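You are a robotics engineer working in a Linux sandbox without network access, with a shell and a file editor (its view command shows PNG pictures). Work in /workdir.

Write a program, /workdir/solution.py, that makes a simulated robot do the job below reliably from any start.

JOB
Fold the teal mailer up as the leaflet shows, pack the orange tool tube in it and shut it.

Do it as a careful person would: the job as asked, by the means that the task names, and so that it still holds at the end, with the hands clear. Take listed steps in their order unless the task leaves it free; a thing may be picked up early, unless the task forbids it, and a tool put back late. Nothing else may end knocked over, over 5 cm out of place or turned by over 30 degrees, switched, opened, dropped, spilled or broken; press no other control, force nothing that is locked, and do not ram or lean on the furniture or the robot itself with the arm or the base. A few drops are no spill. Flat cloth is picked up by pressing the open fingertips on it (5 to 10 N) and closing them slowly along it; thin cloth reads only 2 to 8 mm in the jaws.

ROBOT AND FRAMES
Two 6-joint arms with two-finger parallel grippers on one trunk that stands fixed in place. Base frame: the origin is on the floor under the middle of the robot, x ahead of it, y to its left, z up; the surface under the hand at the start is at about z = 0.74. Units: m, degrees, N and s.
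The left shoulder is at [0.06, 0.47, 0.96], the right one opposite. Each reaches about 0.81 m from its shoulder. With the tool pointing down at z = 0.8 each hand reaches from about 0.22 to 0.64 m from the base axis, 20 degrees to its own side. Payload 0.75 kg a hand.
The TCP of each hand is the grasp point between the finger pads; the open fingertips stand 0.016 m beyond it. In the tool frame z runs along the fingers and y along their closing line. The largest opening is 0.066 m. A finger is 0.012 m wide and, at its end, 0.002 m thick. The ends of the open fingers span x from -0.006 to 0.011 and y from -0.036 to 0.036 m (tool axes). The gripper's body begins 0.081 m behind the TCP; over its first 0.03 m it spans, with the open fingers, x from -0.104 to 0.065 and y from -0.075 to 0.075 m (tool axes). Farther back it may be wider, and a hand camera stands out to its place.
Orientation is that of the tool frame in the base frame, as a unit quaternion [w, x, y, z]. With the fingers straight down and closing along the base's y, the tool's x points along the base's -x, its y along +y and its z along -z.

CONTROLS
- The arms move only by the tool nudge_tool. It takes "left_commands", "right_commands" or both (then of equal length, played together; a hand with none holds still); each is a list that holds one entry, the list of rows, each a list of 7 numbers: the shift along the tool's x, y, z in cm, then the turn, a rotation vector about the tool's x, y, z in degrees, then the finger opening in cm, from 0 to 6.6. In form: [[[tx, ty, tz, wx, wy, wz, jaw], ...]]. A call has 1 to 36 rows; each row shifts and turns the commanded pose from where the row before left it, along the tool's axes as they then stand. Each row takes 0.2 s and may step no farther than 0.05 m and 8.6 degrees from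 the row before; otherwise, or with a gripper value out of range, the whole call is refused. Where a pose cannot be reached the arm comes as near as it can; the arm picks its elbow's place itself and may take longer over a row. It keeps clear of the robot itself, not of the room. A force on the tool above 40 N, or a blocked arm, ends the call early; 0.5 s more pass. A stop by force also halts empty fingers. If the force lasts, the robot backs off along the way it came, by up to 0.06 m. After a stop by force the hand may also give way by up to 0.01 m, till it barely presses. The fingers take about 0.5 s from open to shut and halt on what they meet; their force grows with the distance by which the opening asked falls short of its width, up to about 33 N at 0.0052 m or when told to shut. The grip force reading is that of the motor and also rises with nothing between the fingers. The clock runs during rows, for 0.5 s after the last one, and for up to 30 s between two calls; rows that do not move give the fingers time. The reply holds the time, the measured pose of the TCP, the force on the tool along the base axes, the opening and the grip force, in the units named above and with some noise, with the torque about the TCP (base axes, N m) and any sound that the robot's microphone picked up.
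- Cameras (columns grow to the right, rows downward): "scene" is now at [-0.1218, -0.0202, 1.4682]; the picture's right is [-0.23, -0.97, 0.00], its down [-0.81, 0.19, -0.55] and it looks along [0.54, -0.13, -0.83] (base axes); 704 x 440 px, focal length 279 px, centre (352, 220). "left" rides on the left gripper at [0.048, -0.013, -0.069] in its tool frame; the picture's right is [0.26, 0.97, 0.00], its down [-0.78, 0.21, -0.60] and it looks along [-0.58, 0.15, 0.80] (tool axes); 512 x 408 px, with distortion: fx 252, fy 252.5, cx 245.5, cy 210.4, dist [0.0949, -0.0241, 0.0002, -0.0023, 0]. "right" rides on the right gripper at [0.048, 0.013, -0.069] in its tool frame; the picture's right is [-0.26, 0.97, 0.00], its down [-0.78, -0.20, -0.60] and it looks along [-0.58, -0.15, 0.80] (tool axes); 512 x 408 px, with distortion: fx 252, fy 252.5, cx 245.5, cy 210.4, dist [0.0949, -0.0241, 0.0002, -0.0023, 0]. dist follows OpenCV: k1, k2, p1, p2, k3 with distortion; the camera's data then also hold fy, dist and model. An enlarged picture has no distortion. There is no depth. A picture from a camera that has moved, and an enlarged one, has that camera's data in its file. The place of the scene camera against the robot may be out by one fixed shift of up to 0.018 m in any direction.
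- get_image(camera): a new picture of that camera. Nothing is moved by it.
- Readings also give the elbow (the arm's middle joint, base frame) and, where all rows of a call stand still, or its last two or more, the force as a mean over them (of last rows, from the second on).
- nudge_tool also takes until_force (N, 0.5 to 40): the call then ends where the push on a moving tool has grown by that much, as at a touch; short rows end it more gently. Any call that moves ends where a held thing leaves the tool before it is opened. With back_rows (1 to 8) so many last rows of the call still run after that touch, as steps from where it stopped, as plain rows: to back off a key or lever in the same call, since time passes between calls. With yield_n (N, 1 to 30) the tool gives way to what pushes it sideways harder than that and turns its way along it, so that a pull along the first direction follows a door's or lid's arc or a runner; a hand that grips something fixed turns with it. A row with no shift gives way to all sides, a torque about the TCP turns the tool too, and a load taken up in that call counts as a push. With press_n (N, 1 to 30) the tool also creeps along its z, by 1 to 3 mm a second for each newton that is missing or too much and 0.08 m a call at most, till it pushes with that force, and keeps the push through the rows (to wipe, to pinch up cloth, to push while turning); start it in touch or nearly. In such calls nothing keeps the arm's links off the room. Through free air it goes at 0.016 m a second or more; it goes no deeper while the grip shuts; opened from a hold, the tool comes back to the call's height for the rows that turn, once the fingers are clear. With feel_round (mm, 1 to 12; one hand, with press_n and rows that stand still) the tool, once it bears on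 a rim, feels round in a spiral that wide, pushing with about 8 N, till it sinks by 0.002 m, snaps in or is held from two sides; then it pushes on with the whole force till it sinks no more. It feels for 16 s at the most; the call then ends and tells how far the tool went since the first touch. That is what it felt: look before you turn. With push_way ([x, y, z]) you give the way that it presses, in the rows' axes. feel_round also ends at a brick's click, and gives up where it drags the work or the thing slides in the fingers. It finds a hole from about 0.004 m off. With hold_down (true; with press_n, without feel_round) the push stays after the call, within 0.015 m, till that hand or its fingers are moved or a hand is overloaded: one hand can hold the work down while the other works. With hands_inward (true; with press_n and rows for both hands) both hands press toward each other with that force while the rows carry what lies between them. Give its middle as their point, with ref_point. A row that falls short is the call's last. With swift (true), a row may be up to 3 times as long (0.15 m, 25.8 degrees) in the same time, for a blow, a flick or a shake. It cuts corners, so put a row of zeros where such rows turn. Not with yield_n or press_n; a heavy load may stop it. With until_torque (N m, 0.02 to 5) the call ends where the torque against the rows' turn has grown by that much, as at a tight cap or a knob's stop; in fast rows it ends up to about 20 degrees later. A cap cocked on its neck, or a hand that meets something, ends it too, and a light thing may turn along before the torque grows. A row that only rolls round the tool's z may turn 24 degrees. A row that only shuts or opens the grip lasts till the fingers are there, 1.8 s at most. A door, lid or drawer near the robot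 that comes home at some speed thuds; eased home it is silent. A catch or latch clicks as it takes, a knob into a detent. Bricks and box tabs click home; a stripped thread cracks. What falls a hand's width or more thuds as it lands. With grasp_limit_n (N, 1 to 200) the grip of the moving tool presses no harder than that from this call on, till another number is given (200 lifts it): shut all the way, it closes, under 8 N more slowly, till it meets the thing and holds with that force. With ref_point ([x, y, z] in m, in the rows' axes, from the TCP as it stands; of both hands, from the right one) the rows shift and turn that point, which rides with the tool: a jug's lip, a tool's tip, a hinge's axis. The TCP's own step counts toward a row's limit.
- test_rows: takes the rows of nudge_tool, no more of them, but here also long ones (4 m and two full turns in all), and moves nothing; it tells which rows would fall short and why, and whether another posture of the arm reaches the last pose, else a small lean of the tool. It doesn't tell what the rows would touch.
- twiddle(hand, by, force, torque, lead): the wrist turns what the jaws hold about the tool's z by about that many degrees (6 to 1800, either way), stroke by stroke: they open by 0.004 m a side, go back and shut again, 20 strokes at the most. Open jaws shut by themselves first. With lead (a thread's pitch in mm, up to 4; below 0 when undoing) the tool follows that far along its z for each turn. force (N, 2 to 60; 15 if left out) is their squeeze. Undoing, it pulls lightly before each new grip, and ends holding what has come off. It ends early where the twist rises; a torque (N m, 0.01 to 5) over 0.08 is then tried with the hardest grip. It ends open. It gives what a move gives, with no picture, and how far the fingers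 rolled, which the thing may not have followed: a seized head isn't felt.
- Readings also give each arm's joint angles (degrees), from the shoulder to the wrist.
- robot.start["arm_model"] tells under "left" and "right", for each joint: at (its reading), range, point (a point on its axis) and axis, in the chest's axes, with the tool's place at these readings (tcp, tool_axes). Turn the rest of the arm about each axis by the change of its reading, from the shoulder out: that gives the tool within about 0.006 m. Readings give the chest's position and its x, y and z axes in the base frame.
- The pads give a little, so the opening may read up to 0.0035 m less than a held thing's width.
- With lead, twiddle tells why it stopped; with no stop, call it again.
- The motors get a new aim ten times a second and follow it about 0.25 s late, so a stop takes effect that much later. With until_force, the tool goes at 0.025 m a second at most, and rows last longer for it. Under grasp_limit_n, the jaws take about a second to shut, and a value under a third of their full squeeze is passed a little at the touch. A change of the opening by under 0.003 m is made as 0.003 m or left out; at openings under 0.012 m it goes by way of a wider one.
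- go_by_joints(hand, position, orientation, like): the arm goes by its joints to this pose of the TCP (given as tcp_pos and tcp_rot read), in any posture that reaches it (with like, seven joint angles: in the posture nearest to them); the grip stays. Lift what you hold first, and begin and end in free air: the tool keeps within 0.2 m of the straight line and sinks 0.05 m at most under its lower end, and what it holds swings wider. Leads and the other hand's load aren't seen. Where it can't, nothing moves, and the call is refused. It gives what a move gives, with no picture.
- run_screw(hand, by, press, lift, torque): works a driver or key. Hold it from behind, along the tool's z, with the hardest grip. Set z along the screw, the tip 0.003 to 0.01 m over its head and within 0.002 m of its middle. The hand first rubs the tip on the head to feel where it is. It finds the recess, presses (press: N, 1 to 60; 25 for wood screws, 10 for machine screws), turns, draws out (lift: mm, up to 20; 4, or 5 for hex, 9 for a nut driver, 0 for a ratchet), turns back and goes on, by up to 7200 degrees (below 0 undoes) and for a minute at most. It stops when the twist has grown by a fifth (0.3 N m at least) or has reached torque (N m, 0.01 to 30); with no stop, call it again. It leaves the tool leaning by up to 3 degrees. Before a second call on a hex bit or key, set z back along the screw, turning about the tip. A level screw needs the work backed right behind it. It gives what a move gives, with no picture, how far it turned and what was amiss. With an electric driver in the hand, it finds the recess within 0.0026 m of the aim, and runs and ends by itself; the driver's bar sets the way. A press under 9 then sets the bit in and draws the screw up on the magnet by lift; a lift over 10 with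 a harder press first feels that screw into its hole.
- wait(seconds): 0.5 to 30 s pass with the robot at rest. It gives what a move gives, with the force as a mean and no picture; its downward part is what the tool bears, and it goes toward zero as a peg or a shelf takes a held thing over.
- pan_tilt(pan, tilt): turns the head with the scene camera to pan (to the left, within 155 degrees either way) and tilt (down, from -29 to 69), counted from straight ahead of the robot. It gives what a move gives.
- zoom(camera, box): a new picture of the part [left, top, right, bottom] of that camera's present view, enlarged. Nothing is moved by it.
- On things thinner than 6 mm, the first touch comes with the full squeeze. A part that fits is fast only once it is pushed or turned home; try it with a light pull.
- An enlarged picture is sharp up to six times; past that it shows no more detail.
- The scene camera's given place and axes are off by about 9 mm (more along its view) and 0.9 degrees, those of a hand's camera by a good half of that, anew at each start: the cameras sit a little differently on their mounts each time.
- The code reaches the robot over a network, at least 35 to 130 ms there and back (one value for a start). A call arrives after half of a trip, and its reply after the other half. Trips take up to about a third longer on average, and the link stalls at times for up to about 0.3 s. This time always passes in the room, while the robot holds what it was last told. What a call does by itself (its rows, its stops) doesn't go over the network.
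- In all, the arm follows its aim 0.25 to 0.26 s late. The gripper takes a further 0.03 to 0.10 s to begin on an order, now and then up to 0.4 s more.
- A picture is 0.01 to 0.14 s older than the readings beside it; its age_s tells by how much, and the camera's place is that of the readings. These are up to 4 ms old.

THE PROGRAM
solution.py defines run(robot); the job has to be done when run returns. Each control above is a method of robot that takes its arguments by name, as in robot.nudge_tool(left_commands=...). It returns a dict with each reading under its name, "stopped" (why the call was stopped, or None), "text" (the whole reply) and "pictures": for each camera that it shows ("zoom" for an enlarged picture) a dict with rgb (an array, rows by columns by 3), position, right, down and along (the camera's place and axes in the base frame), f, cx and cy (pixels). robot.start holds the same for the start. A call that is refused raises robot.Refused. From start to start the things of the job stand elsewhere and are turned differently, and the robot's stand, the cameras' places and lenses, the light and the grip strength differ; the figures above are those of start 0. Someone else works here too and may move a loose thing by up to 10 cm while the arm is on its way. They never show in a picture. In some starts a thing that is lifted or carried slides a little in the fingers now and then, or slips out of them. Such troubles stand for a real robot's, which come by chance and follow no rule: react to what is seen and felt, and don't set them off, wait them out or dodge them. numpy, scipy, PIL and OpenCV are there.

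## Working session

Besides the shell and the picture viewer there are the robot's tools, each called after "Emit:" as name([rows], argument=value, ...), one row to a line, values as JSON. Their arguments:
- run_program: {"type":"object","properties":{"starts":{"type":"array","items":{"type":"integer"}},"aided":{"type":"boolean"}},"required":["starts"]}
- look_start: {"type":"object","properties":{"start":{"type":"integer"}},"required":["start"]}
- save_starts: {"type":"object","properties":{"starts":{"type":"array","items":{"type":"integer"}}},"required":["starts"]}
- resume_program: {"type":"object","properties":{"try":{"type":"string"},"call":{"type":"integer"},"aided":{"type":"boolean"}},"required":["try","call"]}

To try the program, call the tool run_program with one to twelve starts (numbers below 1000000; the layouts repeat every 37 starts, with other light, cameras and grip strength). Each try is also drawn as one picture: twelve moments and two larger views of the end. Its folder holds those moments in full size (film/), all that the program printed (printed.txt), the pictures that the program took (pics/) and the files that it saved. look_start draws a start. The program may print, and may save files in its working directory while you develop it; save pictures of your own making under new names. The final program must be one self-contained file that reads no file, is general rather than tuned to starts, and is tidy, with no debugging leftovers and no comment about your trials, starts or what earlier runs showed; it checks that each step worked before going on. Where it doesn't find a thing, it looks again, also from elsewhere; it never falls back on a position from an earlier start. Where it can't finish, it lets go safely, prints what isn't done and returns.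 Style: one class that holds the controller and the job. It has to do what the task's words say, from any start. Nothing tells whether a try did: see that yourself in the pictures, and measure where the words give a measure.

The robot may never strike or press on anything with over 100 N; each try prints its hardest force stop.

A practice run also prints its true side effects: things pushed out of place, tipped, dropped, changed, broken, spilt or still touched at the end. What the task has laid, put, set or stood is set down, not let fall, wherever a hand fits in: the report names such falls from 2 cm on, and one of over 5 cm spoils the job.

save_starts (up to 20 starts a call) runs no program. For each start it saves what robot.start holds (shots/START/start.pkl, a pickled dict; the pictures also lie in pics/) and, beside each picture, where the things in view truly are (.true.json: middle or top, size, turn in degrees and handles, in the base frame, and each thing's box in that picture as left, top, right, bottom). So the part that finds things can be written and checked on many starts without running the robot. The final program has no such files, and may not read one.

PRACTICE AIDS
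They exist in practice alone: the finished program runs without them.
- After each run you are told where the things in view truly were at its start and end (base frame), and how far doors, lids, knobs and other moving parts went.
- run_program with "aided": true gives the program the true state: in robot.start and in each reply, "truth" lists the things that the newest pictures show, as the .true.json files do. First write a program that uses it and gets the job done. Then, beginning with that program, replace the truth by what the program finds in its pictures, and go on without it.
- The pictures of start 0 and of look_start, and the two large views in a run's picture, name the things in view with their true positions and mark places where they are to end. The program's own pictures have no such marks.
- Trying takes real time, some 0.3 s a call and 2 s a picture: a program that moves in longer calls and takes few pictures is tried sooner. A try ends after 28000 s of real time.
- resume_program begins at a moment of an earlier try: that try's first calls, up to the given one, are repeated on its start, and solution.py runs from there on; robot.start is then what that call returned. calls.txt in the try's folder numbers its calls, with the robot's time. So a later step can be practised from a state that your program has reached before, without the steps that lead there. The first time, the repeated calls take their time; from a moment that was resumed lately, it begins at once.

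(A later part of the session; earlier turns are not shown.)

```bash
cd /workdir && ls && wc -l ctl.py see.py ops.py job.py harness.py
```

```text
__pycache__
a.txt
b.txt
build.py
cal.pkl
cal2.pkl
cal3.pkl
cal4.pkl
cam18.pkl
cand.pkl
core.py
ctl.py
ctl_v2.py
ctl_v3.py
ctl_v5.py
dev.py
dry.py
dv.py
ed.py
final.py
flat.png
harness.py
harness_v1.py
job.py
job_v4.py
job_v5.py
kin.py
last.sh
lg.sh
m.png
m1.py
m2.py
mock.py
mont.py
o.txt
ops.py
ops_v1.py
ops_v2.py
ops_v3.py
ops_v4.py
ops_v5.py
pics
plot.py
pv.py
runs
see.py
see_v3.py
see_v5.py
shots
solution.py
st.sh
start0
t1.py
t10.py
t11.py
t12.py
t13.py
t2.py
t20.py
t21.py
t22.py
t23.py
t3.py
t4.py
t5.py
t6.py
t7.py
t8.py
t9.py
v1.py
v10.py
v11.py
v12.py
v13.py
v14.py
v2.py
v3.py
v4.py
v5.py
v6.py
v7.py
v8.py
v9.py
views.pkl
vis.py
  306 ctl.py
  486 see.py
  521 ops.py
  110 job.py
  136 harness.py
 1559 total
```

```bash
cd /workdir && cat ctl.py
```

```text
from collections import Counter
from itertools import product

import numpy as np
from scipy.spatial.transform import Rotation

SIDE = {'left': 1, 'right': -1}
OTHER = {'left': 'right', 'right': 'left'}
TABLE = 0.74
TIP = np.array([0.0047, 0, 0.016])           # middle of the fingertips, tool frame
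SERVO = np.array([130, 220, 250, 35, 125, 10.])   # joint stiffness, N m / rad
MOST_TRIM = np.radians([4, 2.5, 2, 7, 2.5, 5])
Q_LOW = np.radians([-175, -104, 2, -175, -105, -175])
Q_HIGH = np.radians([175, 70, 178, 175, 126, 175])
UPRIGHT = np.array([0, 0.5, 1.3, 0, 20, 0])       # picks the posture with the wrist bent downward
REST = np.radians([0, 0, 0, 0, 70, 0])
READ_SIGN = {'left': np.array([-1, 1, 1, -1, 1, -1]), 'right': np.ones(6)}
FLANGE = np.array([[0, 0, 1], [0, 1, 0], [-1, 0, 0.]])
X, Y, Z = np.eye(3)


def cos(deg):
    return np.cos(np.radians(deg))


def sin(deg):
    return np.sin(np.radians(deg))


def turn(axis, deg):
    return Rotation.from_rotvec(np.radians(deg) * np.asarray(axis, float)).as_matrix()


def rotvec(R):
    return Rotation.from_matrix(R).as_rotvec()


def lean(azimuth, tilt, roll=0):
    """A tool pointing down, rolled about the vertical, whose body then leans toward an azimuth."""
    return turn([-sin(azimuth), cos(azimuth), 0], tilt) @ turn(Z, roll) @ np.diag([-1., 1, -1])


def along(deg):
    """The direction that leans so far from the upright toward the mailer's front."""
    return np.array([-sin(deg), 0, cos(deg)])


def shoulder(hand):
    return np.array([0.06, 0.47 * SIDE[hand], 0.96])


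def forward(hand, q):
    """TCP position and axes, and each joint's axis and a point on it."""
    d = np.degrees(q)
    waist = turn(Z, d[0])
    upper = waist @ turn(Y, d[1])
    fore = upper @ turn(Y, d[2] - 90)
    twist = fore @ turn(X, d[3])
    bend = twist @ turn(Y, d[4])
    elbow = shoulder(hand) + upper @ [0.06, 0, 0.3]
    wrist = elbow + 0.3 * fore[:, 0]
    axes = np.array([Z, upper[:, 1], fore[:, 1], fore[:, 0], twist[:, 1], bend[:, 0]])
    points = np.array([shoulder(hand), shoulder(hand), elbow, wrist, wrist, wrist])
    return wrist + 0.2 * bend[:, 0], bend @ turn(X, d[5]) @ FLANGE, axes, points


def inverse(hand, p, R, near):
    """The joint angles nearest to `near` that put the TCP at p, R; None when out of reach."""
    w = p - 0.2 * R[:, 2] - shoulder(hand)
    a, b, d, crook = np.hypot(0.06, 0.3), 0.3, np.linalg.norm(w), np.arctan2(0.06, 0.3)
    if d >= a + b:
        return None
    q1 = np.arctan2(w[1], w[0])
    q2 = np.arctan2(np.hypot(w[0], w[1]), w[2]) - np.arccos((a * a + d * d - b * b) / (2 * a * d)) - crook
    q3 = np.pi - np.arccos((a * a + b * b - d * d) / (2 * a * b)) + crook
    N = (turn(Z, np.degrees(q1)) @ turn(Y, np.degrees(q2 + q3) - 90)).T @ R @ FLANGE.T
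    q4, q5, q6 = np.arctan2(N[1, 0], -N[2, 0]), np.arccos(np.clip(N[0, 0], -1, 1)), np.arctan2(N[0, 1], N[0, 2])
    both = [np.array([q1, q2, q3, q4, q5, q6]),
            np.array([q1, q2, q3, q4 - np.copysign(np.pi, q4), -q5, q6 - np.copysign(np.pi, q6)])]
    return min(both, key=lambda q: np.linalg.norm(q - near))


class Ctl:
    DROOP = 1

    # ------------------------------------------------------------------ arms

    def read(self, hand):
        w, x, y, z = self.reply[hand + '_tcp_rot']
        return np.array(self.reply[hand + '_tcp_pos']), Rotation.from_quat([x, y, z, w]).as_matrix()

    def joints(self, hand):
        q = np.radians(np.delete(self.reply[hand + '_joint angles'], 2)) * READ_SIGN[hand]
        fine = inverse(hand, *self.read(hand), q)
        return q if fine is None or np.abs(fine - q).max() > 0.02 else fine

    @staticmethod
    def true_tcp(hand, q, fault):
        p, R = forward(hand, q + fault[:6])[:2]
        foot = Rotation.from_rotvec(fault[9:12]).as_matrix()
        return shoulder(hand) + fault[6:9] + foot @ (p - shoulder(hand)), foot @ R

    def true_tip(self, hand):
        p, R = self.true_tcp(hand, self.joints(hand), self.fault[hand])
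        return p + R @ TIP, R

    def solve(self, hand, tip, R, near):
        """The joint readings at which the fingertips truly are at this pose."""
        fault = self.fault[hand]
        foot = Rotation.from_rotvec(fault[9:12]).as_matrix()
        q = inverse(hand, shoulder(hand) + foot.T @ (tip - R @ TIP - fault[6:9] - shoulder(hand)), foot.T @ R, near)
        if q is None or (q - fault[:6] < Q_LOW).any() or (q - fault[:6] > Q_HIGH).any():
            raise RuntimeError(f'the {hand} hand cannot reach {tip.round(3)}')
        return q - fault[:6]

    def resync(self):
        """Take the measured poses as the commanded ones, as the robot does after a stop."""
        for h in SIDE:
            self.sent[h] = self.halted(h)
            self.relax(h)

    def relax(self, hand):
        """Let the hand's next move begin where it is, without a push."""
        self.goal[hand] = (*self.true_tip(hand), self.joints(hand))
        self.push[hand], self.drift[hand], self.trim[hand] = np.zeros(3), np.zeros(6), np.zeros(6)

    def sag(self, hand, q):
        """How far each joint hangs behind its aim from the arm's weight, and from friction."""
        _, R, axes, points = forward(hand, q)
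        moment = 0.88 * (points[2] - points[0]) + 1.44 * (points[3] - points[0]) + 0.103 * R[:, 2] - 0.014 * R[:, 0]
        load = 9.81 * np.cross(axes[1], Z) @ moment
        return (self.DROOP * np.radians([-0.02, -0.175 * load, -0.35, 0.05, -0.17, -0.08]),
                np.radians([0.14, 0.52 + 0.075 * load, 0.42, 0.17, 0.18, 0.15]))

    def halted(self, hand):
        """The pose that the robot aims at after a stop."""
        q = self.joints(hand)
        return forward(hand, q + 0.67 * self.sag(hand, q)[0])[:2]

    def command(self, hand, tip, q):
        """The pose to ask for, so that the soft, rubbing joints end at these angles and the fingertips push as wanted."""
        _, _, axes, points = forward(hand, q)
        droop, friction = self.sag(hand, q)
        give = np.cross(axes, tip - points) @ self.push[hand] / SERVO
        return forward(hand, q + self.trim[hand] + droop + self.drift[hand] * friction + give)[:2]

    def row(self, hand):
        (p0, R0), (p, R) = self.sent[hand], self.command(hand, *self.goal[hand][::2])
        step, twist = p - p0, np.degrees(rotvec(R0.T @ R))
        share = 1 / max(1, np.linalg.norm(step) / 0.049, np.linalg.norm(twist) / 8.5)
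        self.sent[hand] = p0 + share * step, R0 @ turn(twist, share)
        return [float(a) for a in (*(100 * share * R0.T @ step), *(share * twist), self.jaw[hand] / 10)]

    def jump(self, hand, way, near=UPRIGHT):
        """Go by the joints; this also ties the commanded pose to a known one."""
        tip, R = way[:2]
        q = self.solve(hand, tip, R, near)
        self.drift[hand], self.push[hand], self.trim[hand] = np.sign(q - self.joints(hand)), np.zeros(3), np.zeros(6)
        aim = self.command(hand, tip, q)
        x, y, z, w = map(float, Rotation.from_matrix(aim[1]).as_quat())
        like = np.insert(np.degrees(q) * READ_SIGN[hand], 2, 0)
        self.reply = self.robot.go_by_joints(hand=hand, position=[float(a) for a in aim[0]], orientation=[w, x, y, z],
                                             like=[float(a) for a in like])
        if self.reply['stopped']:
            self.resync()
            raise RuntimeError(self.reply['stopped'])
        self.sent[hand], self.goal[hand] = aim, (tip, R, q)

    def plan(self, ways, speed, spin):
        """Cut each hand's way into steps of one row: (tip, R, joints, jaw, the leg's last jaw, push)."""
        legs = {}
        for h, way in ways.items():
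            last, legs[h] = (*self.goal[h][:2], self.jaw[h], self.push[h]), []
            for point in way:
                twist = np.degrees(rotvec(last[1].T @ point[1]))
                need = max(5000 * np.linalg.norm(point[0] - last[0]) / speed, 5 * np.linalg.norm(twist) / spin,
                           np.linalg.norm(point[3] - last[3]) / 6, abs(point[2] - last[2]) / 22, 1)
                legs[h].append([last, point, twist, int(np.ceil(need - 1e-6))])
                last = point
        if len({len(leg) for leg in legs.values()}) == 1:
            for together in zip(*legs.values()):
                count = max(leg[3] for leg in together)
                for leg in together:
                    leg[3] = count
        steps = {h: [] for h in legs}
        for h in legs:
            q = self.goal[h][2]
            for a, b, twist, count in legs[h]:
                for k in np.arange(1, count + 1) / count:
                    tip, R = a[0] + (b[0] - a[0]) * k, a[1] @ turn(twist, k)
                    q = self.solve(h, tip, R, q)
                    steps[h].append((tip, R, q, a[2] + (b[2] - a[2]) * k, b[2], a[3] + (b[3] - a[3]) * k))
        return steps

    def move(self, ways, speed=150, hold=0, spin=33, trim=None, **options):
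        """Lead the hands through their lists of waypoints, in step where the lists are equally long.

        With trim, that share of the present error is added to what the hands lean against a load; else that fades."""
        steps = self.plan(ways, speed, spin)
        total = max(map(len, steps.values())) + hold
        trims = {h: (self.trim[h], np.zeros(6) if trim is None else
                     np.clip(self.trim[h] + trim * (self.goal[h][2] - self.joints(h)), -MOST_TRIM, MOST_TRIM)) for h in steps}
        first = 0
        while first < total:
            rows = {h: [] for h in steps}
            for h in steps:
                for i in range(first, min(first + 36, total)):
                    tip, R, q, jaw, last_jaw, self.push[h] = steps[h][min(i, len(steps[h]) - 1)]
                    self.drift[h] = np.clip(self.drift[h] + (q - self.goal[h][2]) / 0.002, -1, 1)
                    self.trim[h] = trims[h][0] + (trims[h][1] - trims[h][0]) * min(1, (i + 1) / min(len(steps[h]), 4))
                    self.goal[h] = tip, R, q
                    if abs(jaw - last_jaw) < 3.5 or jaw < 12 and last_jaw < self.jaw[h]:
                        self.jaw[h] = last_jaw
                    elif abs(jaw - self.jaw[h]) > 3.5 and jaw >= 12:
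                        self.jaw[h] = jaw
                    rows[h].append(self.row(h))
            self.reply = self.robot.nudge_tool(**{h + '_commands': [r] for h, r in rows.items()}, **options)
            stop = self.reply['stopped']
            self.clicks += self.reply['text'].partition('heard:')[2].count('click')
            if not stop:
                first += 36
            elif 'left the tool' in stop:      # card that springs off a finger counts as a lost hold: go on from there
                first += int(stop.split()[3]) - 1
                total = max(total, first + 2)
                for h in SIDE:
                    self.sent[h] = self.halted(h)
                    steps.setdefault(h, [(*self.goal[h], self.jaw[h], self.jaw[h], self.push[h])])
                    trims.setdefault(h, (self.trim[h], self.trim[h]))
            else:
                self.resync()
                raise RuntimeError(stop)

    def stay(self, hand):
        return *self.goal[hand][:2], self.jaw[hand], self.push[hand]

    def miss(self, hand):
        return 1000 * np.linalg.norm(self.true_tip(hand)[0] - self.goal[hand][0])

    def width(self, hand):
        return 1000 * self.reply[hand + '_grip_width']

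    def within_reach(self, hand, way, near=UPRIGHT):
        """Whether the hand can follow a way without stretching the arm or coming to a joint's end."""
        joints = [near]
        try:
            for point in way:
                joints.append(self.solve(hand, *point[:2], joints[-1]))
        except RuntimeError:
            return False
        joints = np.degrees(joints[1:])
        return joints[:, 2].min() > 35 and np.abs(joints[:, 3:]).max() < 165 and np.abs(np.diff(joints, axis=0)).max() < 110

    def follow(self, hand, way, speed=40, rounds=3):
        """Follow waypoints one call at a time, making up for what the load bends the arm."""
        for point in way:
            self.move({hand: [point]}, speed, 1, 25, trim=0.8)
        for _ in range(rounds):
            if self.miss(hand) > 1.5:
                self.move({hand: [self.stay(hand)]}, hold=1, trim=0.8)

    def base(self, hand, p, R, jaw=0):
        flip = np.diag([1., SIDE[hand], 1])
        return flip @ p + TABLE * Z, flip @ R @ flip, jaw, np.zeros(3)

    def home(self, hand, q):
        """The hand's resting place out at its own side, with the wrist as in these joint angles."""
        p, R = self.true_tcp(hand, np.r_[np.radians([-15 * SIDE[hand], -5, 112]), q[3:]], self.fault[hand])
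        return p + R @ TIP, R, self.jaw[hand], np.zeros(3)

    def rise(self, hand, mm, jaw=None):
        tip, R, _ = self.goal[hand]
        return tip + Z * mm / 1000, R, self.jaw[hand] if jaw is None else jaw, np.zeros(3)

    def reach(self, ways, speed=150, near=UPRIGHT):
        """Take up each hand's posture out at its own side, then bring it in along its way."""
        for h, way in ways.items():
            q = self.solve(h, *way[-1][:2], near)
            for point in way[::-1]:
                q = self.solve(h, *point[:2], q)
            try:
                self.jump(h, self.home(h, q), q)
            except self.robot.Refused:
                self.jump(h, self.home(h, REST))
                self.jump(h, self.home(h, q), q)
        self.move(ways, speed, 1)

    def leave(self, *hands, up=70):
        ways = {h: [self.rise(h, up), self.home(h, self.goal[h][2])] for h in hands}
        self.move(ways)

    # ------------------------------------------------------ the mailer's frame

    def at(self, hand, p, R, jaw=0, push=(0, 0, 0), finger=0, pose=None):
        """A waypoint in the mailer's frame (mm), written for the left hand and mirrored for the right.

        p is where the middle of the fingertips goes, or with finger = +-1 the tip on that side of the tool's y."""
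        origin, axes = pose or (self.origin, self.axes)
        frame = axes * [self.end, SIDE[hand], 1]
        p = np.array(p, float) - R[:, 1] * finger * (jaw / 2 + 1.5)
        return origin + frame @ p / 1000, frame @ R * [1, self.end * SIDE[hand], 1], jaw, frame @ push

    def where(self, hand, finger=0):
        """The measured place of a fingertip, in the terms of at()."""
        tip, R = self.true_tip(hand)
        across = R[:, 1] * finger * self.end * SIDE[hand] * (self.width(hand) / 2 + 1.5)
        return (1000 * (tip - self.origin) + across) @ self.axes * [self.end, SIDE[hand], 1]
```

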